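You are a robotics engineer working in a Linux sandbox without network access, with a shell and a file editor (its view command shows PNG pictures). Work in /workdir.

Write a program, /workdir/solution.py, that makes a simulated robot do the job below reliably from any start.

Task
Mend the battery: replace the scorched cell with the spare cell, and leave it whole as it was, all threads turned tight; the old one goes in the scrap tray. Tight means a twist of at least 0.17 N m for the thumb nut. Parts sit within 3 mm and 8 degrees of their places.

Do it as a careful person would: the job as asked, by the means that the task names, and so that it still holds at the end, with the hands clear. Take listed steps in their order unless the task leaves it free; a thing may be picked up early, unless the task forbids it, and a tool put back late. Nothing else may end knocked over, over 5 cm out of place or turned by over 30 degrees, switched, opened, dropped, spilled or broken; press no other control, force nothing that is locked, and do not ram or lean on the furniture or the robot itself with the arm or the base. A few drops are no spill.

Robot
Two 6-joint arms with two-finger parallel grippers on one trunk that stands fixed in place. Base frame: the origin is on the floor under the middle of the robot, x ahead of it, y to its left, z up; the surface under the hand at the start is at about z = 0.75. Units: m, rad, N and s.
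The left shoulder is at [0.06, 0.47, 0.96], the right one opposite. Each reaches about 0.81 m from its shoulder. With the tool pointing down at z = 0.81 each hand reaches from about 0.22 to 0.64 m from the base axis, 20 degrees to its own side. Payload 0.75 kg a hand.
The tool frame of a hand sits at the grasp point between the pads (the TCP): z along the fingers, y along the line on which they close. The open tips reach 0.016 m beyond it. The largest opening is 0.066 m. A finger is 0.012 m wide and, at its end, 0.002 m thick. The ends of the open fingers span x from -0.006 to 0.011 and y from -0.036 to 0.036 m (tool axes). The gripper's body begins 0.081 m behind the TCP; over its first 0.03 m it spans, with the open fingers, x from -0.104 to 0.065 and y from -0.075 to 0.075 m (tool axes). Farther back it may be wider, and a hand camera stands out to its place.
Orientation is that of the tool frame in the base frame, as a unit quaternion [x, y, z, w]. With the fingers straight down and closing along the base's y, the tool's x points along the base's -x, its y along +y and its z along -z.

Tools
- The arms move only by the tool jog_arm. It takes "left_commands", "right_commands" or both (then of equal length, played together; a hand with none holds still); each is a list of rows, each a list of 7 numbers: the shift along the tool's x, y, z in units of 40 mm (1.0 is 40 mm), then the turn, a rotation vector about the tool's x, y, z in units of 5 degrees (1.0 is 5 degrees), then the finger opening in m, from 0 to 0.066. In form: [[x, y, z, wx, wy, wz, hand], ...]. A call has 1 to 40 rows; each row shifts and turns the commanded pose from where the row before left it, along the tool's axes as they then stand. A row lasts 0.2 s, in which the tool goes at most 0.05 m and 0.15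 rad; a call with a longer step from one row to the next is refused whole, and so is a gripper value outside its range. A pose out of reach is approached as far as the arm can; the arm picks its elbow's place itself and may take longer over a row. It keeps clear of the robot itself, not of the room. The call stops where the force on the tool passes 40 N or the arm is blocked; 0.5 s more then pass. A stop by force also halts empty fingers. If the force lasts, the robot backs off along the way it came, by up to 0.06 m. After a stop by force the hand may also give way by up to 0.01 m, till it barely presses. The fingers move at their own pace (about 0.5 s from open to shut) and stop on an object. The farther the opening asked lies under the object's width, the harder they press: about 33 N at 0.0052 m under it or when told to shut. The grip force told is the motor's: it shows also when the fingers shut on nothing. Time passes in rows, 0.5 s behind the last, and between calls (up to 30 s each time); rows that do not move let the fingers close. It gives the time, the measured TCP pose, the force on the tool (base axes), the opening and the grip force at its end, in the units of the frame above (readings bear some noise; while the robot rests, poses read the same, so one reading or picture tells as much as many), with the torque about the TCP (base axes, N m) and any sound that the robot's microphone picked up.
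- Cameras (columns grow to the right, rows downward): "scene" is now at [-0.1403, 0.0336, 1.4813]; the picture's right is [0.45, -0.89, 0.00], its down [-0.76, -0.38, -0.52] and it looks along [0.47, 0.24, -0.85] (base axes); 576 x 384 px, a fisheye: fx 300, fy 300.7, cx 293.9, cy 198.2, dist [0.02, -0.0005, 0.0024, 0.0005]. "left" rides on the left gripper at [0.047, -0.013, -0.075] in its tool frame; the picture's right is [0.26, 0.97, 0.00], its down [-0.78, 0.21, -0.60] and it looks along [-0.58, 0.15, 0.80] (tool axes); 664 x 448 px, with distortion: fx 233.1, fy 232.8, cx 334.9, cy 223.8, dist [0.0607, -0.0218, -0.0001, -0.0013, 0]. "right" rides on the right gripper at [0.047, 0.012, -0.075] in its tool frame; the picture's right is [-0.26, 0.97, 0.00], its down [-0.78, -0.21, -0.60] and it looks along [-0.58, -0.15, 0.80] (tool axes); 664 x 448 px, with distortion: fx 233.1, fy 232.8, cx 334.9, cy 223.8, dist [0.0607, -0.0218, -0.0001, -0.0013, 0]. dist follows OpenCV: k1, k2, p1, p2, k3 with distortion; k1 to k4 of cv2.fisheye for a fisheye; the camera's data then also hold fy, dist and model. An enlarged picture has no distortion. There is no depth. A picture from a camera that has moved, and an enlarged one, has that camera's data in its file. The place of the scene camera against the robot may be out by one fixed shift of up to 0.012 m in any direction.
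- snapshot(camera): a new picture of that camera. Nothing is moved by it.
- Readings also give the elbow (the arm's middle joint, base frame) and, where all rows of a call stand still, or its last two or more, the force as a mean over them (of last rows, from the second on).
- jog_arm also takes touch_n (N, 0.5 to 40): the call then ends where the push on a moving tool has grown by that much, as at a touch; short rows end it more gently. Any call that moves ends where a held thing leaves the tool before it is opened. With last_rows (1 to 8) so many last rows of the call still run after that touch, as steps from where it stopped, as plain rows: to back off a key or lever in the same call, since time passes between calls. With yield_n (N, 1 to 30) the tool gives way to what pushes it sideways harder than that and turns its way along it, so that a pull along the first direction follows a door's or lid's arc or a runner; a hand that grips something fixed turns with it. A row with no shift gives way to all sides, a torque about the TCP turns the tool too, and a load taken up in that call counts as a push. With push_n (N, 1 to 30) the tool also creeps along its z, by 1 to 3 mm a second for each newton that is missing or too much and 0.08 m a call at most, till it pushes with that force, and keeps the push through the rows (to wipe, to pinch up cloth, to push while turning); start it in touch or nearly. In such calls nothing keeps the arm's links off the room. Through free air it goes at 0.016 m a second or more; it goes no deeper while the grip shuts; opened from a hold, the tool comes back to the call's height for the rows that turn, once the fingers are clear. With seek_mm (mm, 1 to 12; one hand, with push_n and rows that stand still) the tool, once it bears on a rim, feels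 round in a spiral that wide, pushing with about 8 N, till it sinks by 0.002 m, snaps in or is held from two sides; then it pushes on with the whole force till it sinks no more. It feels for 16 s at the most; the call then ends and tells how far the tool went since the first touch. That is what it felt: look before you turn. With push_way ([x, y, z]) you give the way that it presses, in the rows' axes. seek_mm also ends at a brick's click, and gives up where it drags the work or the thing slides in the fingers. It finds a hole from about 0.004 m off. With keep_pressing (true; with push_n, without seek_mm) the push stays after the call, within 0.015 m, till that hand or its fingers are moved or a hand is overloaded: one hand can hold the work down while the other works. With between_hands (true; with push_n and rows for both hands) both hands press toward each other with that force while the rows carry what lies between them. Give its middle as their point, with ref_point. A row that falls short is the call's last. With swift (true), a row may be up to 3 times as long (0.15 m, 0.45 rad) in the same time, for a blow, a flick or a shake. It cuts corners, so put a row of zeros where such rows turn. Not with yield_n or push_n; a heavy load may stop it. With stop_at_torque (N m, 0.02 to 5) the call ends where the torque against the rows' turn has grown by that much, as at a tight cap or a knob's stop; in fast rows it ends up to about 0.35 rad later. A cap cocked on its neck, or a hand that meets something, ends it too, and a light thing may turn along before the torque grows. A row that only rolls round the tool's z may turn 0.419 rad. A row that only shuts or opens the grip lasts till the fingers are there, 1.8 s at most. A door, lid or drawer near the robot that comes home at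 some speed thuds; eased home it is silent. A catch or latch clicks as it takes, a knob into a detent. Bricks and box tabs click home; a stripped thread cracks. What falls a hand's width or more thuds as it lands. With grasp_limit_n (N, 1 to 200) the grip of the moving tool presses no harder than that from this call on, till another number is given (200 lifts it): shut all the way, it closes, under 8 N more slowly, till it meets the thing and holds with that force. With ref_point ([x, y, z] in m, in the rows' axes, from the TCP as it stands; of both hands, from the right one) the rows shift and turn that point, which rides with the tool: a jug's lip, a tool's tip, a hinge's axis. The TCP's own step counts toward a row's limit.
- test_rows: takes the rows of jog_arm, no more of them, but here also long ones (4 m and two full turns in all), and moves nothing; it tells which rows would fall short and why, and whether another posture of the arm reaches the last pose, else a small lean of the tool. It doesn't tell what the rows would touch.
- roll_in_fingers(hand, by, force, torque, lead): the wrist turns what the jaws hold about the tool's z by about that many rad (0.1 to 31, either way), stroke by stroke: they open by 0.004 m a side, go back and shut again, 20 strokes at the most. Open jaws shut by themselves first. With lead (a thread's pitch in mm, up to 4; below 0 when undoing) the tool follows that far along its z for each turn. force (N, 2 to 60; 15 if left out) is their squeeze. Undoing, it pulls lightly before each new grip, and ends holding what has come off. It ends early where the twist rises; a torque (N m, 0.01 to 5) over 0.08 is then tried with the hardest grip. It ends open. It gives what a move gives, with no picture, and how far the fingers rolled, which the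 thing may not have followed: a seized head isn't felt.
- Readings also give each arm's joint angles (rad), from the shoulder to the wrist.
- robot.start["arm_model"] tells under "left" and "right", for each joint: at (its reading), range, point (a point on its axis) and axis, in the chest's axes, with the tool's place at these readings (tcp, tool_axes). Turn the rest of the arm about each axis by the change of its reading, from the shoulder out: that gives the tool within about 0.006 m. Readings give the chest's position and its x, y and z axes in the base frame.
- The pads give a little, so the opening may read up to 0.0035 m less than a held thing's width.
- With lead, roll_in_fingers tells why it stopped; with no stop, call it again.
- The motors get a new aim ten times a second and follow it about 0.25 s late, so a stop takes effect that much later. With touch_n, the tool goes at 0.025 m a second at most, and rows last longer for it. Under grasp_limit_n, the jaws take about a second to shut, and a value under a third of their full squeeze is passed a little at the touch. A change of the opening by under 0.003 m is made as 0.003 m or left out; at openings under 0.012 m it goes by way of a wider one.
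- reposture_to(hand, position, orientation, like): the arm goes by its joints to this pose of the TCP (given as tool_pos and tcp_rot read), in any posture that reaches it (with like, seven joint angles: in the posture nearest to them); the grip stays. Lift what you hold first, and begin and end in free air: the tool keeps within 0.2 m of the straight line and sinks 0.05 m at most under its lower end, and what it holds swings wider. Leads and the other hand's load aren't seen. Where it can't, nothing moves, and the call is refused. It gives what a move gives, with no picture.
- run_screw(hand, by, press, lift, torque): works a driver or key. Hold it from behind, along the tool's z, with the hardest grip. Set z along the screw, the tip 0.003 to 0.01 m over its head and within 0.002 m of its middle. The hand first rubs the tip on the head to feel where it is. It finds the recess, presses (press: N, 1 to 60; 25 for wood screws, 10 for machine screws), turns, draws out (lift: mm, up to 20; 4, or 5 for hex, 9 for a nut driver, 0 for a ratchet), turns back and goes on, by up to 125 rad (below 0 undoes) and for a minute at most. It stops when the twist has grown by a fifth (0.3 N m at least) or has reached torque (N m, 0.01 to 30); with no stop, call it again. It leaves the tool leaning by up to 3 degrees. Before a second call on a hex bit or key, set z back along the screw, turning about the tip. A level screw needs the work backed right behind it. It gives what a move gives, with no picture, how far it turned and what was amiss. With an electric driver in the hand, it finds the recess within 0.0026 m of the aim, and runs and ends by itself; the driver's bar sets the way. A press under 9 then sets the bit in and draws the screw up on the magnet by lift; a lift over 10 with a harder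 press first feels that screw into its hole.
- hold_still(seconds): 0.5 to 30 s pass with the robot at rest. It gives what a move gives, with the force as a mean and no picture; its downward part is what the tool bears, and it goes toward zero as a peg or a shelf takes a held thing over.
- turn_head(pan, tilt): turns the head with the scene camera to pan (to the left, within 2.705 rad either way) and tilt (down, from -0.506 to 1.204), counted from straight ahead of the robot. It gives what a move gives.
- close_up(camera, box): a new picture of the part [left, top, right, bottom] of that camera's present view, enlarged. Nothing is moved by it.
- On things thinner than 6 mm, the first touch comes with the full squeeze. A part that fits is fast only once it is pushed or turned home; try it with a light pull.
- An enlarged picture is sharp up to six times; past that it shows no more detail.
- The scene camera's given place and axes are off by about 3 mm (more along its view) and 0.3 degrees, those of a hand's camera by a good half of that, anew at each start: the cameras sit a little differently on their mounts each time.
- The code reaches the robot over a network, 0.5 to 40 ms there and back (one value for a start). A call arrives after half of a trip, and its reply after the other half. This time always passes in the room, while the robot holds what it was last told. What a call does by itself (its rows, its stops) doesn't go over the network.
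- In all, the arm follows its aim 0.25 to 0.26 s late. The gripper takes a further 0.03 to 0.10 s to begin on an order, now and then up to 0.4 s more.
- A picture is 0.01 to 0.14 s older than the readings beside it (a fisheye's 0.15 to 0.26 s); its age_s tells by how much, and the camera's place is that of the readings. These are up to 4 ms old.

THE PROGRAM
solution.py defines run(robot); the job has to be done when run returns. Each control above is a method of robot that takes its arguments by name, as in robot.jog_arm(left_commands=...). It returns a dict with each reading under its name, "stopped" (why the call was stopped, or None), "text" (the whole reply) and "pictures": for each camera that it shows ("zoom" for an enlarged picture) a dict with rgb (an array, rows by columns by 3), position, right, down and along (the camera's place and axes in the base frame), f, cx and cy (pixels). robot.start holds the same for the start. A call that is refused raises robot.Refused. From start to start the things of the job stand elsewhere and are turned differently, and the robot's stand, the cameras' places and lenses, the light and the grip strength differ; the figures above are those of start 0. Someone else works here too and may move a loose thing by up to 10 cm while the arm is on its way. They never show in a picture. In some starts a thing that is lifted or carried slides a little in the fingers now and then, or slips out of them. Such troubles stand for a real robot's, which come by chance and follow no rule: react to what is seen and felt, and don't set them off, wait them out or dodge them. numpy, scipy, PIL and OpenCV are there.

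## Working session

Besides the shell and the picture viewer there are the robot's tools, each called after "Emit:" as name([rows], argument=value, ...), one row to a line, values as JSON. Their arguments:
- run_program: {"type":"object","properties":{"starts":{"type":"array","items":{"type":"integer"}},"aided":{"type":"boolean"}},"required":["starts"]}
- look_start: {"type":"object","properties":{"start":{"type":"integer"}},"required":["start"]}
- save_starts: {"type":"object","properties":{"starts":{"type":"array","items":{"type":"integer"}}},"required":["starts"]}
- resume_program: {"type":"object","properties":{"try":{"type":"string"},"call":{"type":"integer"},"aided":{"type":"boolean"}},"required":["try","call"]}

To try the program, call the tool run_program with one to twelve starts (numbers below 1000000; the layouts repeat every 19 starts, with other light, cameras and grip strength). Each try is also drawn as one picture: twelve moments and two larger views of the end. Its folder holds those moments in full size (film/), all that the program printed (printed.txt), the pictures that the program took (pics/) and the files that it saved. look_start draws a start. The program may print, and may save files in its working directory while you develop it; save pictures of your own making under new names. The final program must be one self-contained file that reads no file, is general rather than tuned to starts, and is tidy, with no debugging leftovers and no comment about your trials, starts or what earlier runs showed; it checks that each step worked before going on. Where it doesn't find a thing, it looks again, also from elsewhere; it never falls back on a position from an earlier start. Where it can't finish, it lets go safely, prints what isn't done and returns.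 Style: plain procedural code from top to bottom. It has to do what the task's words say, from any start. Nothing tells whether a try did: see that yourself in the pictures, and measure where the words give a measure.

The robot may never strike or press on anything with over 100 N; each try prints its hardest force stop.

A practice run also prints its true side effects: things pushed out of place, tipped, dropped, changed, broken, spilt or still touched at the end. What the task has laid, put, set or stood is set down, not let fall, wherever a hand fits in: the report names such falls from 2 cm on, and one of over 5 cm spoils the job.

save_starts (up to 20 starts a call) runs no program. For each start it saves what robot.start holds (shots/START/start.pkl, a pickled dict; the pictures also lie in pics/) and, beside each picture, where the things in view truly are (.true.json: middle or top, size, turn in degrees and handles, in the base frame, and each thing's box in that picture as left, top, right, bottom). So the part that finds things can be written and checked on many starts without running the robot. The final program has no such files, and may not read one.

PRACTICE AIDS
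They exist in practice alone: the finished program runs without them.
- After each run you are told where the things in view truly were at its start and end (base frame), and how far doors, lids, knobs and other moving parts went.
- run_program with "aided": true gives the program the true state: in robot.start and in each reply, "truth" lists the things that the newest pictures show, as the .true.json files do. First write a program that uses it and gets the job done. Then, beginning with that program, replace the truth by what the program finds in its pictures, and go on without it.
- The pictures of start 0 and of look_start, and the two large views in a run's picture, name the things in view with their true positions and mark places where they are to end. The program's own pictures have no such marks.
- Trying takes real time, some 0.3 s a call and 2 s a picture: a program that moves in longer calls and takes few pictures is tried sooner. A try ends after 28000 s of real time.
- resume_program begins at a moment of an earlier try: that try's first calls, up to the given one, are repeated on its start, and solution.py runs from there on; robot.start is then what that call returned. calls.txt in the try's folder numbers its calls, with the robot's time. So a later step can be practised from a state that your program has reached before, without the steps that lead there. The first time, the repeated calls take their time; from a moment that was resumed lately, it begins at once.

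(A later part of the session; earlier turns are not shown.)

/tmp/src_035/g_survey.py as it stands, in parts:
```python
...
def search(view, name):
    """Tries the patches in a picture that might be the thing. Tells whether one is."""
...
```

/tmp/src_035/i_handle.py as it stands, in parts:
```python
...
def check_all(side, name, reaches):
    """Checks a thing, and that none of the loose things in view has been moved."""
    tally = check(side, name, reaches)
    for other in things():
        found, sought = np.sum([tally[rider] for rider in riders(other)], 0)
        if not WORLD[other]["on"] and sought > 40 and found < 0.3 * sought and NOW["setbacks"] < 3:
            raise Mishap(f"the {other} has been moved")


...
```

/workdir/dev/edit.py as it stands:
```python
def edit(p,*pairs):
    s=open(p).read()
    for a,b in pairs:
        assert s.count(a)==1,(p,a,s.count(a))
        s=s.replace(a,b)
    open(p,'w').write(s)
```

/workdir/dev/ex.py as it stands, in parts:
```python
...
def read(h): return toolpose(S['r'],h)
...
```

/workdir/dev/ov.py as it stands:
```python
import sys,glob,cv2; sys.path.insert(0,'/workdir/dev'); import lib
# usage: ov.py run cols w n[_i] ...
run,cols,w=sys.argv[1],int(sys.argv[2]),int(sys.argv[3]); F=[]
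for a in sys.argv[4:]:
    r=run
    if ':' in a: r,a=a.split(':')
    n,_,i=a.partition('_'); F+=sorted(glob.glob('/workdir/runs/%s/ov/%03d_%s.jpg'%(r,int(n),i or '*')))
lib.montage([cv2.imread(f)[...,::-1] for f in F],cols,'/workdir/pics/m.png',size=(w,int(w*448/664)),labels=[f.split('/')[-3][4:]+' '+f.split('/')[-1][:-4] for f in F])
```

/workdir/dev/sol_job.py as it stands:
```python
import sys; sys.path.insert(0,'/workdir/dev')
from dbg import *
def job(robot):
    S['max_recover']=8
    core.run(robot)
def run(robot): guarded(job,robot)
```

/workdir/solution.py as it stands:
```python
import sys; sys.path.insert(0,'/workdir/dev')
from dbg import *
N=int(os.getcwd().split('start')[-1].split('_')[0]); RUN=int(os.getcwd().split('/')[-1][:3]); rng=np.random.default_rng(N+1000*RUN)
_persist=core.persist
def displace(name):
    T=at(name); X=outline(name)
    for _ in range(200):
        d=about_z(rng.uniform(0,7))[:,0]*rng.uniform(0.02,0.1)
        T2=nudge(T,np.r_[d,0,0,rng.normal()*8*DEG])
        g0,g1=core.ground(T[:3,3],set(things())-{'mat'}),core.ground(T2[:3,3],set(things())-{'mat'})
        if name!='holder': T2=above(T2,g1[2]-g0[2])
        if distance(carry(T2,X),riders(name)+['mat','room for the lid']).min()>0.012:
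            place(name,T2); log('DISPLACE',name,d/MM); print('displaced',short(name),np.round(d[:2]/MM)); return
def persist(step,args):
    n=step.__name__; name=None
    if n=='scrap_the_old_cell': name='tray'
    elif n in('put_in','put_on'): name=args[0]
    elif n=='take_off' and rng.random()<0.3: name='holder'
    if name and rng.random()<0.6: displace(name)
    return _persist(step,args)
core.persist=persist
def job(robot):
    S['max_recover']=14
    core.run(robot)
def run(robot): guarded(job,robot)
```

Emit:
run_program(starts=[222,223,224,225,226,227,228,229])

```text
start 222: the program ran to its end; ended at 679 s after 571 calls; force stops 0; side effects: none; picture: runs/036_start222/film.png
truly, at the start (base frame, m): spare cell middle [0.432, -0.04, 0.788], turned -29.0 degrees; contact board middle [0.4, -0.21, 0.842], turned -90.0 degrees; pack cover middle [0.4, -0.21, 0.837], turned -90.0 degrees; thumb nut middle [0.4, -0.122, 0.848], turned -90.0 degrees; thumb nut middle [0.4, -0.298, 0.848], turned -90.0 degrees; scrap top [0.398, 0.142, 0.754], turned -85.0 degrees; scrap tray middle [0.398, 0.142, 0.764], turned -85.0 degrees; battery pack holder middle [0.4, -0.21, 0.801], turned -90.0 degrees; motor power cord middle [0.563, 0.142, 0.758]; battery pack leaflet middle [0.384, -0.613, 0.883], turned -93.0 degrees; barrel power plug middle [0.57, -0.053, 0.761], turned -124.0 degrees; table tennis ball middle [0.637, -0.28, 0.816], turned -90.0 degrees; repair board middle [0.38, -0.18, 0.76], turned -90.0 degrees; barrel power jack middle [0.596, -0.071, 0.76], turned -124.0 degrees; small plastic cup middle [0.637, -0.28, 0.774], turned -90.0 degrees; table tennis ball middle [0.615, -0.545, 0.774], turned -90.0 degrees
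truly, at the end (base frame, m): lithium cell middle [0.4, -0.191, 0.798], turned -89.0 degrees; spare cell middle [0.401, -0.228, 0.798], turned 19.0 degrees; lithium cell middle [0.401, -0.267, 0.798], turned -89.0 degrees; contact board middle [0.401, -0.21, 0.842], turned -89.0 degrees; pack cover middle [0.401, -0.21, 0.837], turned -89.0 degrees; thumb nut middle [0.399, -0.122, 0.848], turned 24.0 degrees; thumb nut middle [0.401, -0.298, 0.848], turned 139.0 degrees; scorched cell middle [0.398, 0.139, 0.763], turned 4.0 degrees; scrap top [0.398, 0.142, 0.754], turned -85.0 degrees; battery pack holder middle [0.4, -0.21, 0.801], turned -89.0 degrees; repair board middle [0.381, -0.18, 0.76], turned -90.0 degrees; battery pack leaflet middle [0.384, -0.613, 0.883], turned -93.0 degrees; scrap tray middle [0.398, 0.142, 0.764], turned -85.0 degrees
truly, parts that move: bench power switch turns from -10 (shut) to 10 (open) degrees: 10 at the start, 10 to 10 on the way, 10 at the end
displaced holder [47.  3.]
Trouble: the nut on the red post is not where it was thought to be.
displaced spare [35. 45.]
Trouble: the spare cell is not where it was thought to be.

start 223: the program ran to its end; ended at 639 s after 543 calls; force stops 0; side effects: none; picture: runs/036_start223/film.png
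truly, at the start (base frame, m): lithium cell middle [0.4, -0.103, 0.798], turned -90.0 degrees; lithium cell middle [0.4, -0.141, 0.798], turned -90.0 degrees; spare cell middle [0.366, -0.012, 0.788], turned 66.0 degrees; lithium cell middle [0.4, -0.217, 0.798], turned -90.0 degrees; contact board middle [0.4, -0.16, 0.842], turned -90.0 degrees; pack cover middle [0.4, -0.16, 0.837], turned -90.0 degrees; thumb nut middle [0.4, -0.072, 0.848], turned -90.0 degrees; thumb nut middle [0.4, -0.248, 0.848], turned -90.0 degrees; scorched cell middle [0.4, -0.179, 0.798], turned -90.0 degrees; scrap top [0.352, 0.167, 0.754], turned -69.0 degrees; battery pack holder middle [0.4, -0.16, 0.801], turned -90.0 degrees; repair board middle [0.38, -0.13, 0.76], turned -90.0 degrees; scrap tray middle [0.352, 0.167, 0.764], turned -69.0 degrees; table tennis ball middle [0.637, -0.23, 0.816], turned -90.0 degrees; small plastic cup middle [0.637, -0.23, 0.774], turned -90.0 degrees; taped wire joint middle [0.591, -0.054, 0.755], turned -104.0 degrees
truly, at the end (base frame, m): spare cell middle [0.402, -0.178, 0.798], turned 74.0 degrees; lithium cell middle [0.403, -0.216, 0.798], turned -89.0 degrees; contact board middle [0.402, -0.16, 0.842], turned -89.0 degrees; pack cover middle [0.402, -0.16, 0.837], turned -89.0 degrees; thumb nut middle [0.4, -0.072, 0.848], turned 15.0 degrees; thumb nut middle [0.403, -0.248, 0.848], turned 168.0 degrees; scorched cell middle [0.346, 0.179, 0.763], turned -158.0 degrees; scrap top [0.352, 0.167, 0.754], turned -69.0 degrees; battery pack holder middle [0.402, -0.16, 0.801], turned -89.0 degrees; scrap tray middle [0.352, 0.167, 0.764], turned -69.0 degrees; battery pack leaflet middle [0.365, -0.625, 0.883], turned -88.0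 degrees; repair board middle [0.381, -0.129, 0.76], turned -90.0 degrees
truly, parts that move: bench power switch turns from -10 (shut) to 10 (open) degrees: 10 at the start, 10 to 10 on the way, 10 at the end
displaced spare [73. 27.]
Trouble: the spare cell is not where it was thought to be.
displaced board [16. 17.]

start 224: the program ran to its end; ended at 828 s after 682 calls; force stops 0; side effects: none; picture: runs/036_start224/film.png
truly, at the start (base frame, m): spare cell middle [0.451, -0.023, 0.759], turned -91.0 degrees; contact board middle [0.35, -0.16, 0.842], turned -90.0 degrees; pack cover middle [0.35, -0.16, 0.837], turned -90.0 degrees; thumb nut middle [0.35, -0.072, 0.848], turned -90.0 degrees; thumb nut middle [0.35, -0.248, 0.848], turned -90.0 degrees; scrap top [0.252, 0.208, 0.754], turned -76.0 degrees; battery pack holder middle [0.35, -0.16, 0.801], turned -90.0 degrees; repair board middle [0.33, -0.13, 0.76], turned -90.0 degrees; scrap tray middle [0.252, 0.208, 0.764], turned -76.0 degrees; table tennis ball middle [0.587, -0.23, 0.816], turned -90.0 degrees; small plastic cup middle [0.587, -0.23, 0.774], turned -90.0 degrees; taped wire joint middle [0.541, -0.054, 0.755], turned -104.0 degrees; barrel power plug middle [0.52, -0.003, 0.761], turned -125.0 degrees; yellow link wire middle [0.581, -0.144, 0.755]; barrel power jack middle [0.546, -0.021, 0.76], turned -125.0 degrees; motor power cord middle [0.513, 0.192, 0.758]
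truly, at the end (base frame, m): spare cell middle [0.354, -0.176, 0.798], turned -180.0 degrees; contact board middle [0.353, -0.156, 0.842], turned -89.0 degrees; pack cover middle [0.353, -0.157, 0.837], turned -89.0 degrees; thumb nut middle [0.351, -0.069, 0.848], turned 12.0 degrees; thumb nut middle [0.355, -0.245, 0.848], turned -158.0 degrees; scorched cell middle [0.254, 0.205, 0.763], turned 13.0 degrees; scrap top [0.252, 0.208, 0.754], turned -76.0 degrees; scrap tray middle [0.252, 0.208, 0.764], turned -76.0 degrees; battery pack leaflet middle [0.28, -0.592, 0.883], turned -90.0 degrees; battery pack holder middle [0.353, -0.157, 0.801], turned -89.0 degrees; repair board middle [0.331, -0.127, 0.76], turned -90.0 degrees; table tennis ball middle [0.587, -0.23, 0.816], turned -90.0 degrees; motor power cord middle [0.513, 0.192, 0.758]
truly, parts that move: bench power switch turns from -10 (shut) to 10 (open) degrees: 10 at the start, 10 to 10 on the way, 10 at the end; motor shaft turns from 0 (shut) to 360 (open) degrees: 0 at the start, 0 to 0 on the way, 0 at the end
displaced spare [-70.  69.]
Trouble: the spare cell is not where it was thought to be.
displaced Nblack [-64.  17.]
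Trouble: the nut on the black post is not where it was thought to be.

start 225: the program ran to its end; ended at 810 s after 690 calls; force stops 0; side effects: none; picture: runs/036_start225/film.png
truly, at the start (base frame, m): lithium cell middle [0.45, -0.103, 0.798], turned -90.0 degrees; lithium cell middle [0.45, -0.141, 0.798], turned -90.0 degrees; spare cell middle [0.461, 0.045, 0.788], turned -17.0 degrees; lithium cell middle [0.45, -0.217, 0.798], turned -90.0 degrees; contact board middle [0.45, -0.16, 0.842], turned -90.0 degrees; pack cover middle [0.45, -0.16, 0.837], turned -90.0 degrees; thumb nut middle [0.45, -0.072, 0.848], turned -90.0 degrees; thumb nut middle [0.45, -0.248, 0.848], turned -90.0 degrees; scorched cell middle [0.45, -0.179, 0.798], turned -90.0 degrees; scrap top [0.393, 0.189, 0.754], turned -73.0 degrees; scrap tray middle [0.393, 0.189, 0.764], turned -73.0 degrees; battery pack holder middle [0.45, -0.16, 0.801], turned -90.0 degrees; repair board middle [0.43, -0.13, 0.76], turned -90.0 degrees
truly, at the end (base frame, m): lithium cell middle [0.444, -0.103, 0.798], turned -88.0 degrees; lithium cell middle [0.446, -0.14, 0.798], turned -87.0 degrees; spare cell middle [0.448, -0.178, 0.798], turned 43.0 degrees; lithium cell middle [0.449, -0.216, 0.798], turned -87.0 degrees; contact board middle [0.447, -0.16, 0.842], turned -88.0 degrees; pack cover middle [0.447, -0.16, 0.837], turned -88.0 degrees; thumb nut middle [0.443, -0.071, 0.848], turned -32.0 degrees; thumb nut middle [0.45, -0.247, 0.848], turned 164.0 degrees; scorched cell middle [0.396, 0.186, 0.763], turned 18.0 degrees; scrap top [0.393, 0.189, 0.754], turned -73.0 degrees; scrap tray middle [0.393, 0.189, 0.764], turned -73.0 degrees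; battery pack leaflet middle [0.411, -0.592, 0.883], turned -94.0 degrees; battery pack holder middle [0.447, -0.159, 0.801], turned -88.0 degrees; repair board middle [0.431, -0.129, 0.76], turned -90.0 degrees
displaced board [19.  9.]
displaced Nblack [-60. -71.]
Trouble: no hand has a way to move the nut on the black post.
displaced Nred [34. -9.]
Trouble: the nut on the red post is not where it was thought to be.

start 226: the program ran to its end; ended at 1373 s after 1022 calls; force stops 0; side effects: none; picture: runs/036_start226/film.png
truly, at the start (base frame, m): lithium cell middle [0.5, -0.053, 0.798], turned -90.0 degrees; lithium cell middle [0.5, -0.091, 0.798], turned -90.0 degrees; spare cell middle [0.39, 0.052, 0.782], turned -13.0 degrees; lithium cell middle [0.5, -0.167, 0.798], turned -90.0 degrees; contact board middle [0.5, -0.11, 0.842], turned -90.0 degrees; pack cover middle [0.5, -0.11, 0.837], turned -90.0 degrees; thumb nut middle [0.5, -0.022, 0.848], turned -90.0 degrees; thumb nut middle [0.5, -0.198, 0.848], turned -90.0 degrees; scorched cell middle [0.5, -0.129, 0.798], turned -90.0 degrees; scrap top [0.476, 0.214, 0.754], turned -79.0 degrees; battery pack holder middle [0.5, -0.11, 0.801], turned -90.0 degrees; scrap tray middle [0.476, 0.214, 0.764], turned -79.0 degrees; repair board middle [0.48, -0.08, 0.76], turned -90.0 degrees; barrel power plug middle [0.67, 0.047, 0.761], turned -124.0 degrees; motor power cord middle [0.663, 0.242, 0.758]
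truly, at the end (base frame, m): lithium cell middle [0.49, -0.079, 0.798], turned -93.0 degrees; spare cell middle [0.488, -0.117, 0.798], turned 0.0 degrees; lithium cell middle [0.486, -0.155, 0.798], turned -93.0 degrees; contact board middle [0.489, -0.097, 0.842], turned -93.0 degrees; pack cover middle [0.489, -0.097, 0.837], turned -93.0 degrees; thumb nut middle [0.494, -0.01, 0.848], turned -91.0 degrees; thumb nut middle [0.485, -0.186, 0.848], turned -140.0 degrees; scorched cell middle [0.478, 0.213, 0.763], turned 12.0 degrees; scrap top [0.476, 0.214, 0.754], turned -79.0 degrees; scrap tray middle [0.476, 0.214, 0.764], turned -79.0 degrees; battery pack leaflet middle [0.484, -0.579, 0.883], turned -91.0 degrees
displaced tray [29. -2.]
Trouble: the tray has been moved.
displaced Nblack [-19.  49.]
Trouble: the nut on the black post is not where it was thought to be.

start 227: the program ran to its end; ended at 1236 s after 798 calls; force stops 0; side effects: none; picture: runs/036_start227/film.png
truly, at the start (base frame, m): lithium cell middle [0.45, -0.053, 0.798], turned -90.0 degrees; lithium cell middle [0.45, -0.091, 0.798], turned -90.0 degrees; spare cell middle [0.389, 0.035, 0.788], turned 174.0 degrees; lithium cell middle [0.45, -0.167, 0.798], turned -90.0 degrees; contact board middle [0.45, -0.11, 0.842], turned -90.0 degrees; pack cover middle [0.45, -0.11, 0.837], turned -90.0 degrees; thumb nut middle [0.45, -0.022, 0.848], turned -90.0 degrees; thumb nut middle [0.45, -0.198, 0.848], turned -90.0 degrees; scorched cell middle [0.45, -0.129, 0.798], turned -90.0 degrees; scrap top [0.453, 0.252, 0.754], turned -86.0 degrees; battery pack holder middle [0.45, -0.11, 0.801], turned -90.0 degrees; repair board middle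 [0.43, -0.08, 0.76], turned -90.0 degrees; scrap tray middle [0.453, 0.252, 0.764], turned -86.0 degrees; barrel power plug middle [0.62, 0.047, 0.761], turned -124.0 degrees; table tennis ball middle [0.687, -0.18, 0.816], turned -90.0 degrees; motor power cord middle [0.613, 0.242, 0.758]
truly, at the end (base frame, m): lithium cell middle [0.452, -0.044, 0.798], turned -89.0 degrees; lithium cell middle [0.454, -0.157, 0.798], turned -89.0 degrees; contact board middle [0.454, -0.1, 0.842], turned -89.0 degrees; pack cover middle [0.454, -0.1, 0.837], turned -89.0 degrees; thumb nut middle [0.451, -0.012, 0.848], turned 119.0 degrees; thumb nut middle [0.455, -0.188, 0.848], turned -119.0 degrees; scorched cell middle [0.452, 0.25, 0.763], turned -176.0 degrees; scrap top [0.453, 0.252, 0.754], turned -86.0 degrees; battery pack leaflet middle [0.436, -0.552, 0.883], turned -84.0 degrees; scrap tray middle [0.453, 0.252, 0.764], turned -86.0 degrees; battery pack holder middle [0.453, -0.1, 0.801], turned -89.0 degrees
displaced holder [-77. -23.]
Trouble: the nut on the black post is not where it was thought to be.
displaced tray [49. 29.]
Trouble: the tray has been moved.
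displaced board [ 15. -21.]
Trouble: the board is not where it was thought to be.
displaced Nred [-8. 30.]
Trouble: the nut on the red post is not where it was thought to be.

start 228: the program ran to its end; ended at 782 s after 644 calls; force stops 0; side effects: none; picture: runs/036_start228/film.png
truly, at the start (base frame, m): lithium cell middle [0.4, -0.053, 0.798], turned -90.0 degrees; lithium cell middle [0.4, -0.091, 0.798], turned -90.0 degrees; spare cell middle [0.316, 0.106, 0.788], turned -173.0 degrees; lithium cell middle [0.4, -0.167, 0.798], turned -90.0 degrees; contact board middle [0.4, -0.11, 0.842], turned -90.0 degrees; pack cover middle [0.4, -0.11, 0.837], turned -90.0 degrees; thumb nut middle [0.4, -0.022, 0.848], turned -90.0 degrees; thumb nut middle [0.4, -0.198, 0.848], turned -90.0 degrees; scorched cell middle [0.4, -0.129, 0.798], turned -90.0 degrees; scrap top [0.329, 0.251, 0.754], turned -89.0 degrees; battery pack holder middle [0.4, -0.11, 0.801], turned -90.0 degrees; repair board middle [0.38, -0.08, 0.76], turned -90.0 degrees; scrap tray middle [0.329, 0.251, 0.764], turned -89.0 degrees; table tennis ball middle [0.637, -0.18, 0.816], turned -90.0 degrees; taped wire joint middle [0.591, -0.004, 0.755], turned -104.0 degrees; barrel power plug middle [0.57, 0.047, 0.761], turned -124.0 degrees
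truly, at the end (base frame, m): lithium cell middle [0.4, -0.051, 0.798], turned -89.0 degrees; spare cell middle [0.402, -0.127, 0.798], turned -151.0 degrees; lithium cell middle [0.402, -0.164, 0.798], turned -89.0 degrees; contact board middle [0.402, -0.108, 0.842], turned -89.0 degrees; pack cover middle [0.402, -0.108, 0.837], turned -89.0 degrees; thumb nut middle [0.4, -0.02, 0.848], turned 20.0 degrees; thumb nut middle [0.403, -0.196, 0.848], turned -121.0 degrees; scorched cell middle [0.334, 0.249, 0.763], turned -179.0 degrees; scrap top [0.329, 0.251, 0.754], turned -89.0 degrees; battery pack leaflet middle [0.345, -0.516, 0.883], turned -92.0 degrees; scrap tray middle [0.329, 0.251, 0.764], turned -89.0 degrees; battery pack holder middle [0.401, -0.108, 0.801], turned -89.0 degrees; repair board middle [0.382, -0.078, 0.76], turned -90.0 degrees
truly, parts that move: bench power switch turns from -10 (shut) to 10 (open) degrees: 10 at the start, 10 to 10 on the way, 10 at the end
displaced holder [-20.  25.]
Trouble: the nut on the red post is not where it was thought to be.
displaced tray [75. 59.]
Trouble: the tray has been moved.
displaced board [ -0. -34.]
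Trouble: the board is not where it was thought to be.
displaced Nred [17. 12.]
Trouble: the nut on the red post is not where it was thought to be.

start 229: the program ran to its end; ended at 741 s after 636 calls; force stops 0; side effects: none; picture: runs/036_start229/film.png
truly, at the start (base frame, m): spare cell middle [0.27, -0.058, 0.788], turned -102.0 degrees; contact board middle [0.35, -0.06, 0.842], turned -90.0 degrees; pack cover middle [0.35, -0.06, 0.837], turned -90.0 degrees; thumb nut middle [0.35, 0.028, 0.848], turned -90.0 degrees; thumb nut middle [0.35, -0.148, 0.848], turned -90.0 degrees; scrap top [0.348, 0.28, 0.754], turned -78.0 degrees; battery pack holder middle [0.35, -0.06, 0.801], turned -90.0 degrees; scrap tray middle [0.348, 0.28, 0.764], turned -78.0 degrees; repair board middle [0.33, -0.03, 0.76], turned -90.0 degrees; barrel power plug middle [0.52, 0.097, 0.761], turned -124.0 degrees; table tennis ball middle [0.587, -0.13, 0.816], turned -90.0 degrees; motor power cord middle [0.513, 0.292, 0.758]; barrel power jack middle [0.546, 0.079, 0.76], turned -124.0 degrees; small plastic cup middle [0.587, -0.13, 0.774], turned -90.0 degrees; taped wire joint middle [0.541, 0.046, 0.755], turned -104.0 degrees; red spare wire middle [0.58, 0.084, 0.759]
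truly, at the end (base frame, m): contact board middle [0.35, -0.057, 0.842], turned -89.0 degrees; pack cover middle [0.35, -0.057, 0.837], turned -89.0 degrees; thumb nut middle [0.348, 0.031, 0.848], turned 0.0 degrees; thumb nut middle [0.35, -0.145, 0.848], turned 63.0 degrees; scorched cell middle [0.345, 0.247, 0.763], turned 10.0 degrees; scrap top [0.348, 0.276, 0.754], turned -80.0 degrees; battery pack leaflet middle [0.312, -0.513, 0.883], turned -81.0 degrees; scrap tray middle [0.348, 0.276, 0.764], turned -80.0 degrees; motor power cord middle [0.513, 0.292, 0.758]; battery pack holder middle [0.349, -0.057, 0.801], turned -89.0 degrees
truly, parts that move: bench power switch turns from -10 (shut) to 10 (open) degrees: 10 at the start, 10 to 10 on the way, 10 at the end; motor shaft turns from 0 (shut) to 360 (open) degrees: 0 at the start, 0 to 0 on the way, 0 at the end
displaced tray [ -8. -27.]
displaced spare [-43. -24.]
Trouble: the spare cell is not where it was thought to be.
displaced board [-9. 22.]
displaced Nblack [-17.  10.]
Trouble: the nut on the black post is not where it was thought to be.
displaced Nred [77. 35.]
Trouble: the nut on the red post is not where it was thought to be.
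```

```bash
cd /workdir && cp dev/sol_job.py solution.py; python - <<'E'
import glob,re
for r in sorted(glob.glob('runs/03[56]_*')):
    L=open(r+'/out.txt').read().split('\n')
    i=[k for k,l in enumerate(L) if re.search('SET_DOWN .* scorched cell tray|SET_DOWN.*scorched.*tray',l)]
    if not i: 
        i=[k for k,l in enumerate(L) if 'PLAN scorched' in l and 'to tray' in l]
    out=[]
    for k in i:
        for l in L[k:k+40]:
            m=re.search(r'look#(\d+).*tray (\d+/\d+)',l)
            if m: out.append(m.group(1)+':'+m.group(2))
            if 'RELEASE' in l or 'Trouble' in l: break
        out.append('|')
    print(r[5:],*out)
E
```

```text
035_start206 67:18/33 68:22/37 69:17/31 70:18/29 |
035_start211 85:30/30 86:34/34 87:25/26 88:26/26 |
035_start212 66:32/32 67:32/32 68:31/31 69:29/29 |
035_start213 67:33/33 68:33/33 69:28/28 70:27/27 |
035_start214 86:41/41 87:41/41 88:30/30 89:29/29 |
035_start215 68:33/33 69:34/34 70:27/27 71:27/27 |
035_start216 70:33/33 71:33/33 72:29/29 73:30/30 |
035_start217 69:27/28 70:29/30 71:25/26 72:25/26 |
035_start218 67:33/33 68:34/34 69:29/29 70:28/28 |
035_start219 89:41/41 90:41/41 91:28/28 92:29/29 |
035_start220 67:41/41 68:50/50 69:31/31 70:31/31 |
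035_start221 71:35/35 72:35/35 73:29/29 74:31/31 |
036_start222 73:45/45 74:49/49 75:31/31 76:30/30 |
036_start223 68:49/49 69:49/49 70:38/38 71:35/35 |
036_start224 68:27/28 69:31/32 70:24/25 71:25/25 |
036_start225 67:39/39 68:39/39 69:30/30 70:28/28 |
036_start226 104:32/32 105:34/35 106:27/27 107:27/29 |
036_start227 106:35/35 107:39/39 108:29/29 109:31/31 |
036_start228 84:35/35 85:35/35 86:31/31 87:28/28 |
036_start229 68:0/34 69:0/36 70:0/30 71:0/30 |
```

```bash
cd /workdir && python - <<'E'
import glob,re,collections
C=collections.Counter()
for r in sorted(glob.glob('runs/035_*')+glob.glob('runs/028_*')):
    for l in open(r+'/out.txt'):
        if 'look#' not in l: continue
        t=dict((n,(int(a),int(b))) for n,a,b in re.findall(r'(\w+) (\d+)/(\d+)',l.split('|')[1]))
        if 'tray' in t and 12<t['tray'][1]:
            C['n']+=1
            if t['tray'][0]<0.3*t['tray'][1]: C['bad',t['tray'][1]//10*10]+=1; print(r[5:],l.split()[2],t['tray'],end='; ')
print(C)
E
```

```text
028_start56 look#155 (0, 14); 028_start56 look#156 (1, 17); 028_start56 look#157 (0, 17); 028_start56 look#158 (0, 21); 028_start74 look#48 (9, 40); 035_start213 look#58 (4, 14); 035_start213 look#61 (0, 16); 035_start213 look#72 (0, 28); Counter({'n': 682, ('bad', 10): 5, ('bad', 20): 2, ('bad', 40): 1})
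```

```bash
cd /workdir && python - <<'E'
exec(open('dev/edit.py').read())
edit('src/i_handle.py',('''        if not WORLD[other]["on"] and sought > 40 and found < 0.3 * sought and NOW["setbacks"] < 3:
''','''        in_view = sought > (40 if WORLD[other]["kind"] in SMALL else 20)
        if not WORLD[other]["on"] and in_view and found < 0.3 * sought and NOW["setbacks"] < 3:
'''))
E
grep -H "STOPPED" runs/*/out.txt | grep -v "torque grew" | sed 's/runs.//; s/.out.txt//' | cut -c1-200 | head -30; grep -H "slipped\|did not get hold" runs/*/printed.txt | grep -v "^runs/03[012]" | cut -c1-140
```

```text
021_start14: 345  402.9     STOPPED jog_arm stopped in row 2 (right hand): it sank and bears again, or is held from two sides; the commanded pose is now the measured one
021_start14: 348  417.6     STOPPED jog_arm stopped in row 2 (right hand): it sank and bears again, or is held from two sides; the commanded pose is now the measured one
022_start28: 324  390.0         STOPPED jog_arm stopped in row 14 (right hand): the arm was blocked (hand on the other arm); the commanded pose is now the measured one
026_start41: 636  683.4         STOPPED jog_arm stopped in row 6 (left hand): the force on the tool passed its limit at 40 N (the readings are from after the stop); the commanded pose is now the measu
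026_start41: 647  705.1       STOPPED jog_arm stopped in row 18 (left hand): the force on the tool passed its limit at 40 N (the readings are from after the stop); the commanded pose is now the measur
027_start65: 200  257.1     STOPPED jog_arm stopped in row 6 (right hand): the held thing left the tool; the commanded pose is now the measured one
027_start74: 200  315.9       STOPPED jog_arm stopped in row 14 (right hand): the force on the tool passed its limit at 43 N (the readings are from after the stop); the commanded pose is now the measu
027_start74: 202  320.6         STOPPED jog_arm stopped in row 8 (right hand): the force on the tool passed its limit at 40 N (the readings are from after the stop); the commanded pose is now the meas
027_start74: 204  322.9         STOPPED jog_arm stopped in row 7 (right hand): the force on the tool passed its limit at 40 N (the readings are from after the stop); the commanded pose is now the meas
027_start74: 216  337.1       STOPPED jog_arm stopped in row 20 (right hand): the force on the tool passed its limit at 40 N (the readings are from after the stop); the commanded pose is now the measu
028_start53: 186  232.8       STOPPED jog_arm stopped in row 10 (right hand): the held thing left the tool; the commanded pose is now the measured one
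028_start64: 318  386.3     STOPPED jog_arm stopped in row 5 (left hand): the held thing left the tool; the commanded pose is now the measured one
030_start44: 145  198.3   STOPPED jog_arm stopped in row 2 (right hand): the held thing left the tool; the commanded pose is now the measured one
030_start74: 144  195.9 STOPPED jog_arm stopped in row 6 (right hand): the held thing left the tool; the commanded pose is now the measured one
032_start103: 299  361.4     STOPPED jog_arm stopped in row 4 (left hand): the force on the tool passed its limit at 44 N (the readings are from after the stop); the commanded pose is now the measured
032_start103: 300  363.2     STOPPED jog_arm stopped in row 4 (left hand): the force on the tool passed its limit at 42 N (the readings are from after the stop); the commanded pose is now the measured
032_start103: 301  364.5     STOPPED jog_arm stopped in row 4 (left hand): the force on the tool passed its limit at 41 N (the readings are from after the stop); the commanded pose is now the measured
032_start103: 302  365.8     STOPPED jog_arm stopped in row 4 (left hand): the force on the tool passed its limit at 42 N (the readings are from after the stop); the commanded pose is now the measured
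032_start103: 303  367.1     STOPPED jog_arm stopped in row 4 (left hand): the force on the tool passed its limit at 44 N (the readings are from after the stop); the commanded pose is now the measured
032_start103: 306  368.4     STOPPED jog_arm stopped in row 4 (left hand): the force on the tool passed its limit at 43 N (the readings are from after the stop); the commanded pose is now the measured
032_start103: 307  369.9     STOPPED jog_arm stopped in row 4 (left hand): the force on the tool passed its limit at 42 N (the readings are from after the stop); the commanded pose is now the measured
032_start103: 308  371.1     STOPPED jog_arm stopped in row 4 (left hand): the force on the tool passed its limit at 44 N (the readings are from after the stop); the commanded pose is now the measured
032_start103: 309  372.4     STOPPED jog_arm stopped in row 4 (left hand): the force on the tool passed its limit at 44 N (the readings are from after the stop); the commanded pose is now the measured
032_start103: 310  373.6     STOPPED jog_arm stopped in row 4 (left hand): the force on the tool passed its limit at 46 N (the readings are from after the stop); the commanded pose is now the measured
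032_start103: 313  374.9     STOPPED jog_arm stopped in row 4 (left hand): the force on the tool passed its limit at 47 N (the readings are from after the stop); the commanded pose is now the measured
032_start103: 314  376.4     STOPPED jog_arm stopped in row 4 (left hand): the force on the tool passed its limit at 44 N (the readings are from after the stop); the commanded pose is now the measured
032_start103: 315  377.6     STOPPED jog_arm stopped in row 4 (left hand): the force on the tool passed its limit at 48 N (the readings are from after the stop); the commanded pose is now the measured
032_start103: 316  378.8     STOPPED jog_arm stopped in row 4 (left hand): the force on the tool passed its limit at 44 N (the readings are from after the stop); the commanded pose is now the measured
032_start103: 317  380.1     STOPPED jog_arm stopped in row 4 (left hand): the force on the tool passed its limit at 45 N (the readings are from after the stop); the commanded pose is now the measured
032_start103: 320  381.4     STOPPED jog_arm stopped in row 7 (left hand): the force on the tool passed its limit at 44 N (the readings are from after the stop); the commanded pose is now the measured
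runs/022_start28/printed.txt:Trouble: the right hand did not get hold of the spare cell.
runs/022_start31/printed.txt:Trouble: the left hand did not get hold of the scorched cell.
runs/027_start44/printed.txt:Trouble: the board slipped out.
runs/027_start65/printed.txt:Trouble: the board slipped out.
runs/028_start64/printed.txt:Trouble: the spare cell slipped out.
runs/035_start211/printed.txt:Trouble: the left hand did not get hold of the nut on the red post.
```

```bash
cd /workdir && for x in "027_start65 200" "028_start53 186" "028_start64 318"; do set -- $x; echo "== $1"; grep -B7 -A3 "held thing left" runs/$1/out.txt | cut -c1-210; done; echo; grep -B9 -A2 "slipped out" runs/027_start44/out.txt | cut -c1-210
```

```text
== 027_start65
 193  251.4   move right 1 miss [-0.2 -0.3 -1.6 -0.2  0.1 -0.2] F [ 8.7 12.9  0. ] Tz -0.02 gap 42.0 {'pace': 0.01}
 194  252.3   move right 1 miss [ 0.2  0.8  0.4  0.1 -0.1  0.1] F [11.5 16.3 -1.4] Tz -0.03 gap 42.0 {'pace': 0.01}
 195  253.3   move right 1 miss [-0.9 -0.2 -1.1  0.   0.1 -0.1] F [ 1.6  4.1 -1.6] Tz -0.00 gap 42.0 {'pace': 0.01}
 196  254.2   move right 1 miss [-0.7 -0.4 -1.1  0.   0.  -0.1] F [-2.  -0.7  0.9] Tz 0.04 gap 42.0 {'pace': 0.01}
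 197  255.1   move right 1 miss [-0.1  0.   0.2 -0.3  0.1 -0.3] F [ -9.6 -14.4   0.1] Tz 0.04 gap 42.0 {'pace': 0.01}
 199  257.1 grip right 0 F [-0.7 -0.4  0.4] Tz -0.05 gap 24.9
 199  257.1 LIFT board
 200  257.1     STOPPED jog_arm stopped in row 6 (right hand): the held thing left the tool; the commanded pose is now the measured one
 200  259.2   move right 1 miss [-0.2 -0.4  0.1 -0.  -0.   0.2] F [5.4 8.3 2.4] Tz 0.00 gap 0.0 {'pace': 0.008, 'touching': True}
 200  259.2 PRINT Trouble: the board slipped out.
 200  259.2   RECOVER
== 028_start53
 179  228.7   move right 1 miss [-0.3 -0.1  0.3 -0.1  0.1 -0.2] F [-3.2 -3.1  0.7] Tz -0.01 gap 42.0 {'pace': 0.01}
 181  231.1 grip right 0 F [-0.5 -0.9 -0.3] Tz 0.02 gap 24.8
 181  231.1 LIFT board
 182  232.8   move right 1 miss [-0.5 -1.6 -3.  -0.3  0.2 -0.2] F [ 0.  -0.7 -6.6] Tz -0.00 gap 24.8 {'pace': 0.008, 'touching': True}
 185  232.8   look#47 right d [-1.4  0.2 -0.2  0.1 -0.3  0.1] board[-0.1  0.2 -0.2  0.  -0.8 -0. ] | mat 101/103 holder 283/299 board 48/48 cover 89/95 Nblack 61/61
 185  232.8 SET_DOWN right board mat
 185  232.8   travel right (486.2 -190.1 799.9 yaw 1 lean 1 q [33 52 67  3 60 35])
 186  232.8       STOPPED jog_arm stopped in row 10 (right hand): the held thing left the tool; the commanded pose is now the measured one
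 186  236.6     move right 5 miss [ 0.2  1.1 65.6  0.1  0.2  0. ] F [-3.1 -1.3 -1. ] Tz 0.01 gap 0.0 
 186  236.6 PRINT Trouble: the right arm was stopped on its way: stopped in row 10 (right hand): the held thing left the tool; the commanded pose is now the measured one.
 186  236.6   RECOVER
 187  237.5     grip right 0.015 F [2.1 1.3 1.1] Tz -0.01 gap 15.0
 187  237.5     travel right (256.6 -332.3 1090.0 yaw 35 lean -0 q [ 36 -13  97   2  94   4])
== 028_start64
 310  381.3   move left 1 miss [ 1.1  0.7  1.6 -0.3 -0.3 -0.1] F [14.7 -7.2 -3.6] Tz -0.01 gap 33.0 
 311  381.3   look#83 left d [ 0.   0.   0.2  0.2 -0.  -0. ]  | mat 131/131 holder 28/28 Nred 55/62 spare 133/136
 312  383.2   move left 2 miss [-0.6  0.9 -1.9  0.3  0.4  0.3] F [-2.4  1.9  3.1] Tz 0.01 gap 33.0 {'pace': 0.008}
 314  383.2   look#84 left d [-0.2 -0.5 -0.1  0.1  0.1 -0. ] spare[-0.  -0.1 -0.2 -0.6  1.2  0.1] | mat 121/123 holder 11/11 Nred 57/58 spare 195/201
 315  384.4   move left 1 miss [-0.4 -0.3 -0.2  0.3 -0.   0.2] F [-12.4   6.8   1.7] Tz -0.01 gap 33.0 {'pace': 0.01}
 317  386.3 grip left 0 F [-1.5  0.5  0. ] Tz -0.02 gap 16.9
 317  386.3 LIFT spare cell
 318  386.3     STOPPED jog_arm stopped in row 5 (left hand): the held thing left the tool; the commanded pose is now the measured one
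 318  388.2   move left 1 miss [ 1.3 -1.3 -5.  -0.   0.2 -0.2] F [-4.2  2.  -0.8] Tz 0.03 gap 0.0 {'pace': 0.008, 'touching': True}
 318  388.2 PRINT Trouble: the spare cell slipped out.
 318  388.2   RECOVER

 231  247.8   move right 1 miss [ 3.3  0.7  3.4  0.4 -0.7 -0.2] F [ 4.8  2.5 16.7] Tz 0.06 gap 27.0 {'pace': 0.01}
 232  248.8   move right 1 miss [ 2.7  0.7  3.3  0.3 -0.7 -0.4] F [12.5  9.  17.3] Tz 0.09 gap 27.0 {'pace': 0.01}
 233  249.7   move right 1 miss [ 2.6  0.6  3.3  0.3 -0.7 -0.4] F [ 4.3  3.  17.1] Tz 0.01 gap 27.0 {'pace': 0.01}
 236  249.7   look#59 right d [ 1.6 -0.8  0.4 -0.1 -0.  -0.7] board[ 0.1  1.1 -0.1 -3.   0.1 -0. ] | board 85/85 cover 107/115 spare 39/39
 237  251.0   move right 1 miss [ 2.6 -0.3  4.2  0.5 -0.5 -0.9] F [-4.4 -5.1 16.1] Tz 0.26 gap 27.4 {'pace': 0.01}
 238  251.9   move right 1 miss [ 2.6 -0.2  4.2  0.3 -0.6 -0.8] F [ 7.4  5.5 21.2] Tz 0.37 gap 27.4 {'pace': 0.01}
 239  252.8   move right 1 miss [ 2.5 -0.2  4.2  0.2 -0.6 -0.8] F [ 0.4 -4.6 20.9] Tz 0.39 gap 27.4 {'pace': 0.01}
 240  253.7   move right 1 miss [ 2.5 -0.2  4.2  0.1 -0.6 -0.7] F [ 8.7  3.9 23.2] Tz 0.39 gap 27.4 {'pace': 0.01}
 241  254.6   move right 1 miss [ 2.5 -0.2  4.2  0.1 -0.6 -0.5] F [ 7.5  2.4 24.3] Tz 0.52 gap 27.4 {'pace': 0.01}
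 241  254.6 PRINT Trouble: the board slipped out.
 241  254.6   RECOVER
 242  255.5     grip right 0.0424 F [ 4.9  1.  28.9] Tz 0.09 gap 40.3
```

```bash
cd /workdir; cmp dev/sol_job.py solution.py; cat > dev/sum.py <<'E'
import sys,glob,re,os
# one line a run: troubles, landings, time
for r in sorted(glob.glob('/workdir/runs/%s_*'%sys.argv[1]),key=lambda r:int(r.split('start')[-1].split('_')[0])):
    L=open(r+'/out.txt').read().split('\n'); n=int(r.split('start')[-1].split('_')[0])
    out=[]; cur=None
    for l in L:
        m=re.search(r'SET_DOWN (\w+) (.*) (holder|mat|tray)',l)
        if m: cur=[m.group(2).replace('nut on the ','N').replace(' post','').replace(' cell',''),m.group(3),0]; out.append(cur)
        if cur and "'pace': 0.008, 'touching': True" in l and re.match(r'.{11}   move',l): cur[2]+=1
        if 'LIFT' in l or 'RELEASE' in l or 'TIGHTEN' in l: cur=None
    F=max((abs(float(x)) for l in L for m in re.findall(r' F \[([^\]]*)\]',l) for x in m.split()),default=0)
    print(n,'L%d'%(n%19),' '.join('%s>%s%s'%(a,b[0],'*%d'%c if c else '') for a,b,c in out if c or a=='spare'),'Fmax %.0f'%F)
E
python dev/sum.py 035; python dev/sum.py 036
```

```text
206 L16 spare>h*1 board>h*1 Fmax 16
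211 L2 spare>m spare>h Fmax 19
212 L3 spare>h Fmax 18
213 L4 spare>h Fmax 16
214 L5 spare>m spare>h*1 Fmax 18
215 L6 spare>m spare>h*2 Fmax 17
216 L7 spare>m spare>m spare>h Fmax 15
217 L8 spare>h Fmax 15
218 L9 spare>m spare>m spare>h Fmax 18
219 L10 spare>m spare>m spare>h Fmax 18
220 L11 spare>h Fmax 19
221 L12 spare>m spare>m spare>h Fmax 15
222 L13 spare>h*1 board>h*1 Fmax 16
223 L14 spare>h Fmax 15
224 L15 spare>m spare>m spare>h*2 Fmax 17
225 L16 spare>h*2 board>h*1 Fmax 19
226 L17 spare>h*1 Nred>h*10 Fmax 21
227 L18 spare>h*1 board>h*1 Nred>h*1 Fmax 23
228 L0 spare>h Fmax 14
229 L1 spare>h Fmax 24
```

```bash
cd /workdir && n=$(grep -n "SET_DOWN.*red post holder" runs/036_start226/out.txt | cut -d: -f1); sed -n "$n,+75p" runs/036_start226/out.txt | sed 's/ F \[/F[/; s/Tz [-0-9.]* //; s/{.pace.: /p/; s/.touching.: True}/T/; s/  */ /g' | cut -c1-170
```

```text
 662 856.0 SET_DOWN right nut on the red post holder
 662 856.0 travel right (498.1 -29.0 888.3 yaw 99 lean -34 q [ 36 64 34 34 70 -70])
 663 863.0 move right 5 miss [-3.6 2.8 0.8 0.4 0.5 1.5]F[-6.9 -4.1 1.8] gap 23.8 
 664 863.0 look#171 right d [-0.1 1.7 0.2 0.3 -0.6 0. ] holder[ 0.5 1.7 0. 0. -0. -0.5] Nred[ 0. -0.2 0.8 0.1 1.4 -0.1] | mat 126/128 holder 6/6 cover 34/34 Nred 64/71 tr
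 666 863.0 look#172 right d [-0.2 0.3 0. -0.3 -0.1 -0.1] Nred[-0.3 -0.1 0.1 0.1 -1. -0.2] | mat 222/226 holder 7/7 cover 51/51 Nred 129/144 tray 55/55
 667 864.8 move right 1 miss [-1. 2.6 3.1 0.7 0. 0.6]F[2.6 2.1 3.1] gap 23.8 p0.01}
 668 865.8 move right 1 miss [-0.3 1.5 1.3 0.3 0. 0.2]F[ 5.6 4.7 -2.4] gap 23.8 p0.01}
 669 866.7 move right 1 miss [-0.3 1.5 1.7 0.3 0. 0.2]F[ 5.7 4.3 -3.4] gap 23.8 p0.01}
 670 867.6 move right 1 miss [-0.4 1.3 1.7 0.3 0. 0.2]F[ 8.6 6.8 -1.4] gap 23.8 p0.01}
 671 868.7 move right 1 miss [ 0.4 -0. -0.5 -0.1 -0.2 -0.1]F[16.5 11.3 -1.2] gap 23.8 p0.01}
 676 870.0 look#173 right d [ 0.1 -0.4 0.2 0.1 -0. 0.1] Nred[-0.2 0.1 -0. -0.2 -0.6 0.1] | mat 111/112 cover 53/53 Nred 133/141 tray 55/55
 676 870.0 look#174 right d [-0.7 -0.6 -0.3 0.1 0.2 0.2] | mat 111/112 cover 53/53 Nred 133/141 tray 55/55
 677 871.5 move right 1 miss [-0.1 -0.8 0.4 -0. -0.2 0.4]F[-2. -2.9 8. ] gap 23.8 p0.004, T
 678 872.5 move right 1 miss [ 0.1 -0.7 2.4 -0.1 -0.2 0.5]F[-17.5 -15.8 4.5] gap 23.4 p0.004, T
 681 873.4 look#175 right d [-0.5 -1.5 -0. 0.2 -0.1 0.1] | mat 99/99 cover 48/50 Nred 135/142 tray 46/46
 682 875.0 move right 1 miss [-2.1 0.7 -2.4 -0.4 0.3 0.2]F[ 4.4 3.7 -4.5] gap 23.4 p0.008, T
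 683 875.9 move right 1 miss [-1.6 0.6 -0.4 0.2 0.2 0.3]F[-9.1 -6. 1. ] gap 23.4 p0.01}
 684 876.8 move right 1 miss [-0.6 0.6 0.3 0.1 0.2 0. ]F[ 0.5 -0.4 -0.9] gap 23.4 p0.01}
 685 877.8 move right 1 miss [-0.5 0.1 -0.9 0.1 -0.1 0.1]F[18.4 12.6 -2. ] gap 23.4 p0.01}
 687 877.8 look#176 right d [ 3.8 3.2 -0.9 -0.2 1.2 0.2] Nred[-0. 0. -0. 0.2 -0.9 -0.1] | mat 120/131 holder 1/11 cover 42/51 Nred 121/128 tray 48/48
 688 879.1 move right 1 miss [ 0.4 -1.1 0.2 0. -0. 0.3]F[17.8 12. -1.5] gap 23.4 p0.01}
 689 880.0 move right 1 miss [ 0.8 0.1 -1. -0.1 -0.2 -0.3]F[13. 10. -0.3] gap 23.4 p0.01}
 690 881.0 move right 1 miss [-0.3 0. -1. 0. -0.1 0.2]F[ 4.9 3.6 -2.4] gap 23.4 p0.01}
 692 881.0 look#177 right d [ 0.4 1.6 0.6 -0.2 0.3 -0.2] | mat 111/118 cover 43/50 Nred 117/126 tray 41/42
 693 882.3 move right 1 miss [-0.2 1.1 0.7 -0.2 0.2 -0. ]F[17.1 12.4 -3. ] gap 23.4 p0.01}
 694 883.2 move right 1 miss [-0.2 1. 0.8 -0.2 0.2 -0. ]F[15.5 12.2 -2.4] gap 23.4 p0.01}
 695 884.2 move right 1 miss [ 0.6 -0.3 -0.1 0.1 -0.2 -0.1]F[17.1 12.9 -2.7] gap 23.4 p0.01}
 697 884.2 look#178 right d [-0.4 -0.5 -0.1 -0.1 -0.2 0. ] | mat 104/107 cover 41/47 Nred 119/127 tray 48/48
 698 885.7 move right 1 miss [-1.8 -0.7 0.9 -0. 0.1 0.1]F[-12.3 -9.9 1.9] gap 23.4 p0.004, T
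 699 886.6 move right 1 miss [-2.1 1. 2. 0.1 0.3 0.2]F[-14.8 -9. 2.8] gap 23.4 p0.004, T
 702 887.6 look#179 right d [ 2.9 3.5 -0.5 -0.1 1.1 -0.1] | mat 105/106 cover 37/44 Nred 125/128 tray 32/38
 703 889.1 move right 1 miss [-2.3 -0.9 -6.9 -0.6 0.4 0.6]F[ 8.2 7.1 -8.2] gap 23.4 p0.008, T
 704 890.0 move right 1 miss [-3.4 4.1 -4.9 -0.1 1. -0.2]F[17. 17.9 -5.4] gap 23.4 p0.01}
 705 891.0 move right 1 miss [-4. 3.1 -4.3 0.2 0.5 -0.1]F[19. 19.6 -6.2] gap 23.4 p0.01}
 706 891.9 move right 1 miss [-4.2 2.8 -3.5 0. 0.4 0.2]F[ 0.2 6.2 -9.4] gap 23.4 p0.01}
 707 892.9 move right 1 miss [-3.4 1.8 -2.3 -0.2 0.5 0.5]F[-1.7 5.1 -9.6] gap 23.4 p0.01}
 708 893.8 move right 1 miss [-1.6 1.4 -2. -0.2 0.1 0.2]F[11.6 14.1 -7.6] gap 23.4 p0.01}
 710 893.8 look#180 right d [ 1.4 0.9 -0.1 -0.1 0.4 0.1] Nred[ 0.1 0.1 -0. -0.7 -0.8 0.3] | mat 100/104 cover 24/43 Nred 123/130 tray 33/46
 711 895.1 move right 1 miss [0.2 0.1 0.1 0.1 0.2 0.2]F[18.7 18.3 -6.4] gap 23.4 p0.01}
 713 895.1 look#181 right d [ 0.2 -12.5 -0.3 0.5 -0.1 0.1] Nred[-0.1 0. 0. -0.2 -1. -0. ] | mat 92/100 cover 10/45 Nred 123/136 tray 52/52
 714 896.7 move right 1 miss [ 5.1 -10.3 -5.2 -1. 0.3 -0.5]F[-17.1 -13.5 -5.1] gap 23.4 p0.01}
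 715 897.9 move right 1 miss [ 6.1 -10.2 -5. -1.1 0.1 -0.6]F[ 9.7 2.3 -9. ] gap 23.4 p0.01}
 716 899.0 move right 1 miss [ 4.3 -7.5 -4.5 -0.8 -0.1 -0.2]F[ 1.4 -1. -12.2] gap 23.4 p0.01}
 717 899.9 move right 1 miss [ 1.8 -4.7 -4. -0.8 -0.1 -0.2]F[ 1.5 -2.7 -12.3] gap 23.4 p0.01}
 718 900.9 move right 1 miss [ 1.4 -3.1 -3.5 -0.6 -0.2 -0.1]F[-4.1 -7.6 -9.7] gap 23.4 p0.01}
 720 900.9 look#182 right d [-1.6 7. 0.5 -0.2 -0.4 -0. ] Nred[ 0.2 0.4 0. -1.4 -1.2 0.9] | mat 96/97 cover 32/53 Nred 109/124 tray 34/39
 721 902.2 move right 1 miss [-1.3 4.4 0.6 0.7 0.3 -0. ]F[21.2 15.4 -6.9] gap 23.4 p0.004, T
 722 903.3 move right 1 miss [-1.5 4.3 2.7 0.9 0.1 -0.2]F[ 8.1 6.4 -8.6] gap 23.4 p0.004, T
 725 904.2 look#183 right d [ 0.9 3.7 -0.1 -0. 0.3 0.1] Nred[ 0.2 0.1 0. -0.6 1.2 0.4] | mat 92/104 cover 34/50 Nred 106/121 tray 35/46
 726 905.6 move right 1 miss [-2. 0.1 -3.6 -0.1 0.7 0.4]F[ -5.9 -7.2 -14.2] gap 23.4 p0.008, T
 727 906.5 move right 1 miss [-5.3 9.8 -3.4 1.2 0.8 0.2]F[20.6 20.6 -8.9] gap 23.4 p0.01}
 728 907.7 move right 1 miss [-7.1 7.2 1.6 0.5 0.6 0.6]F[ 6.5 10.4 -10.1] gap 23.4 p0.01}
 729 908.8 move right 1 miss [-4.5 6.7 0.4 0.8 0.1 0. ]F[15.9 19.2 -6.6] gap 23.4 p0.01}
 730 909.7 move right 1 miss [-4.4 6.2 0.8 0.6 0.1 0.2]F[-8.2 0.8 -4.7] gap 23.4 p0.01}
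 731 910.7 move right 1 miss [-3.1 4.7 2.8 0.4 -0.1 0.2]F[-2.3 5.2 -7.1] gap 23.4 p0.01}
 733 910.7 look#184 right d [-0.3 -0.1 1.1 -0.4 -0.4 0.3] Nred[-0.1 0.2 0. -0.7 -1.3 0.6] | mat 92/147 cover 17/54 Nred 115/131 tray 49/49
 734 912.0 move right 1 miss [ 0.9 0.5 2.4 0.4 -0.1 0. ]F[ 4.8 8.7 -1.7] gap 23.4 p0.01}
 735 912.9 move right 1 miss [ 1.2 0.8 1.3 0.3 -0.3 -0.1]F[ 8.8 11.6 -2.1] gap 23.4 p0.01}
 736 913.8 move right 1 miss [ 0.1 0.7 0.7 -0. -0. -0.2]F[-2.3 5.2 -4. ] gap 23.4 p0.01}
 738 913.8 look#185 right d [ 0.5 -6.8 -1. 0.3 0.4 -0.3] | mat 63/94 cover 19/48 Nred 114/127 tray 45/45
 739 915.1 move right 1 miss [ 3.6 -7.3 0.6 -0.5 0.1 -0.2]F[-15.3 -9.7 -6.3] gap 23.4 p0.01}
 740 916.1 move right 1 miss [ 5.8 -5.1 1.5 -0.1 -0.8 -0.3]F[-5.8 -5.7 -0.5] gap 23.4 p0.01}
 741 917.0 move right 1 miss [ 3.7 -3.5 2.3 -0. -0.4 -0.2]F[-8.7 -7.5 -1.6] gap 23.4 p0.01}
 742 917.9 move right 1 miss [ 2.2 -2. 2.7 -0. -0.3 0. ]F[-7.1 -6. -1.2] gap 23.4 p0.01}
 743 918.9 move right 1 miss [ 1.1 -1.1 2.6 0.1 -0.3 -0.1]F[ 0.1 -0.6 0.9] gap 23.4 p0.01}
 745 918.9 look#186 right d [-7.8 3.9 0.4 -0. -2.7 -0.3] Nred[-0.1 0. 0.1 -0. -1.1 0.1] | mat 87/87 holder 8/10 cover 54/54 Nred 104/124 tray 46/46
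 746 920.6 move right 1 miss [ 0.7 0.4 7.6 0.2 -0.6 0.2]F[-15.5 -10.5 -0.5] gap 23.4 p0.004, T
 749 921.5 look#187 right d [-0.3 -0.5 0.5 0.1 -0.3 0.2] | mat 103/104 cover 51/51 Nred 105/120 tray 46/46
 750 922.9 move right 1 miss [-0. 0. 1.3 0.1 -0.1 0.1]F[ 1.7 1.6 -0.5] gap 23.4 p0.008, T
 751 923.8 move right 1 miss [ 1.1 0.6 7.9 0.2 -0.5 -0.1]F[-15.6 -11.8 -0.8] gap 23.4 p0.01}
 752 924.7 move right 1 miss [ 1.5 0.4 7.4 0.3 -0.7 -0.1]F[3.4 1.9 4.6] gap 23.4 p0.01}
 753 925.6 move right 1 miss [-0.6 -0.4 0.4 -0.1 0.1 0.4]F[-10.1 -7.3 0.6] gap 23.4 p0.01}
 755 925.6 look#188 right d [-0.3 -0. -0.3 0.2 -0.1 -0. ] | mat 94/94 cover 51/51 Nred 107/123 tray 43/43
 756 927.2 move right 1 miss [ 0. 0.4 2.1 -0.1 0. 0.1]F[-16.6 -12.2 -0.7] gap 23.4 p0.004, T
 757 928.3 move right 1 miss [ 0.7 1.4 3.6 0.4 -0.3 0.2]F[9.5 7.1 4.7] gap 23.4 p0.004, T
 760 929.2 look#189 right d [ 0.1 -0.4 0. -0.1 0.1 -0. ] | mat 88/88 cover 49/49 Nred 100/120 tray 43/43
```

```bash
cd /workdir && python dev/ov.py 036_start226 3 500 174_0 175_0 176_0 174_1 175_1 176_1 179_0 181_0 184_0
```

```text
(no output)
```

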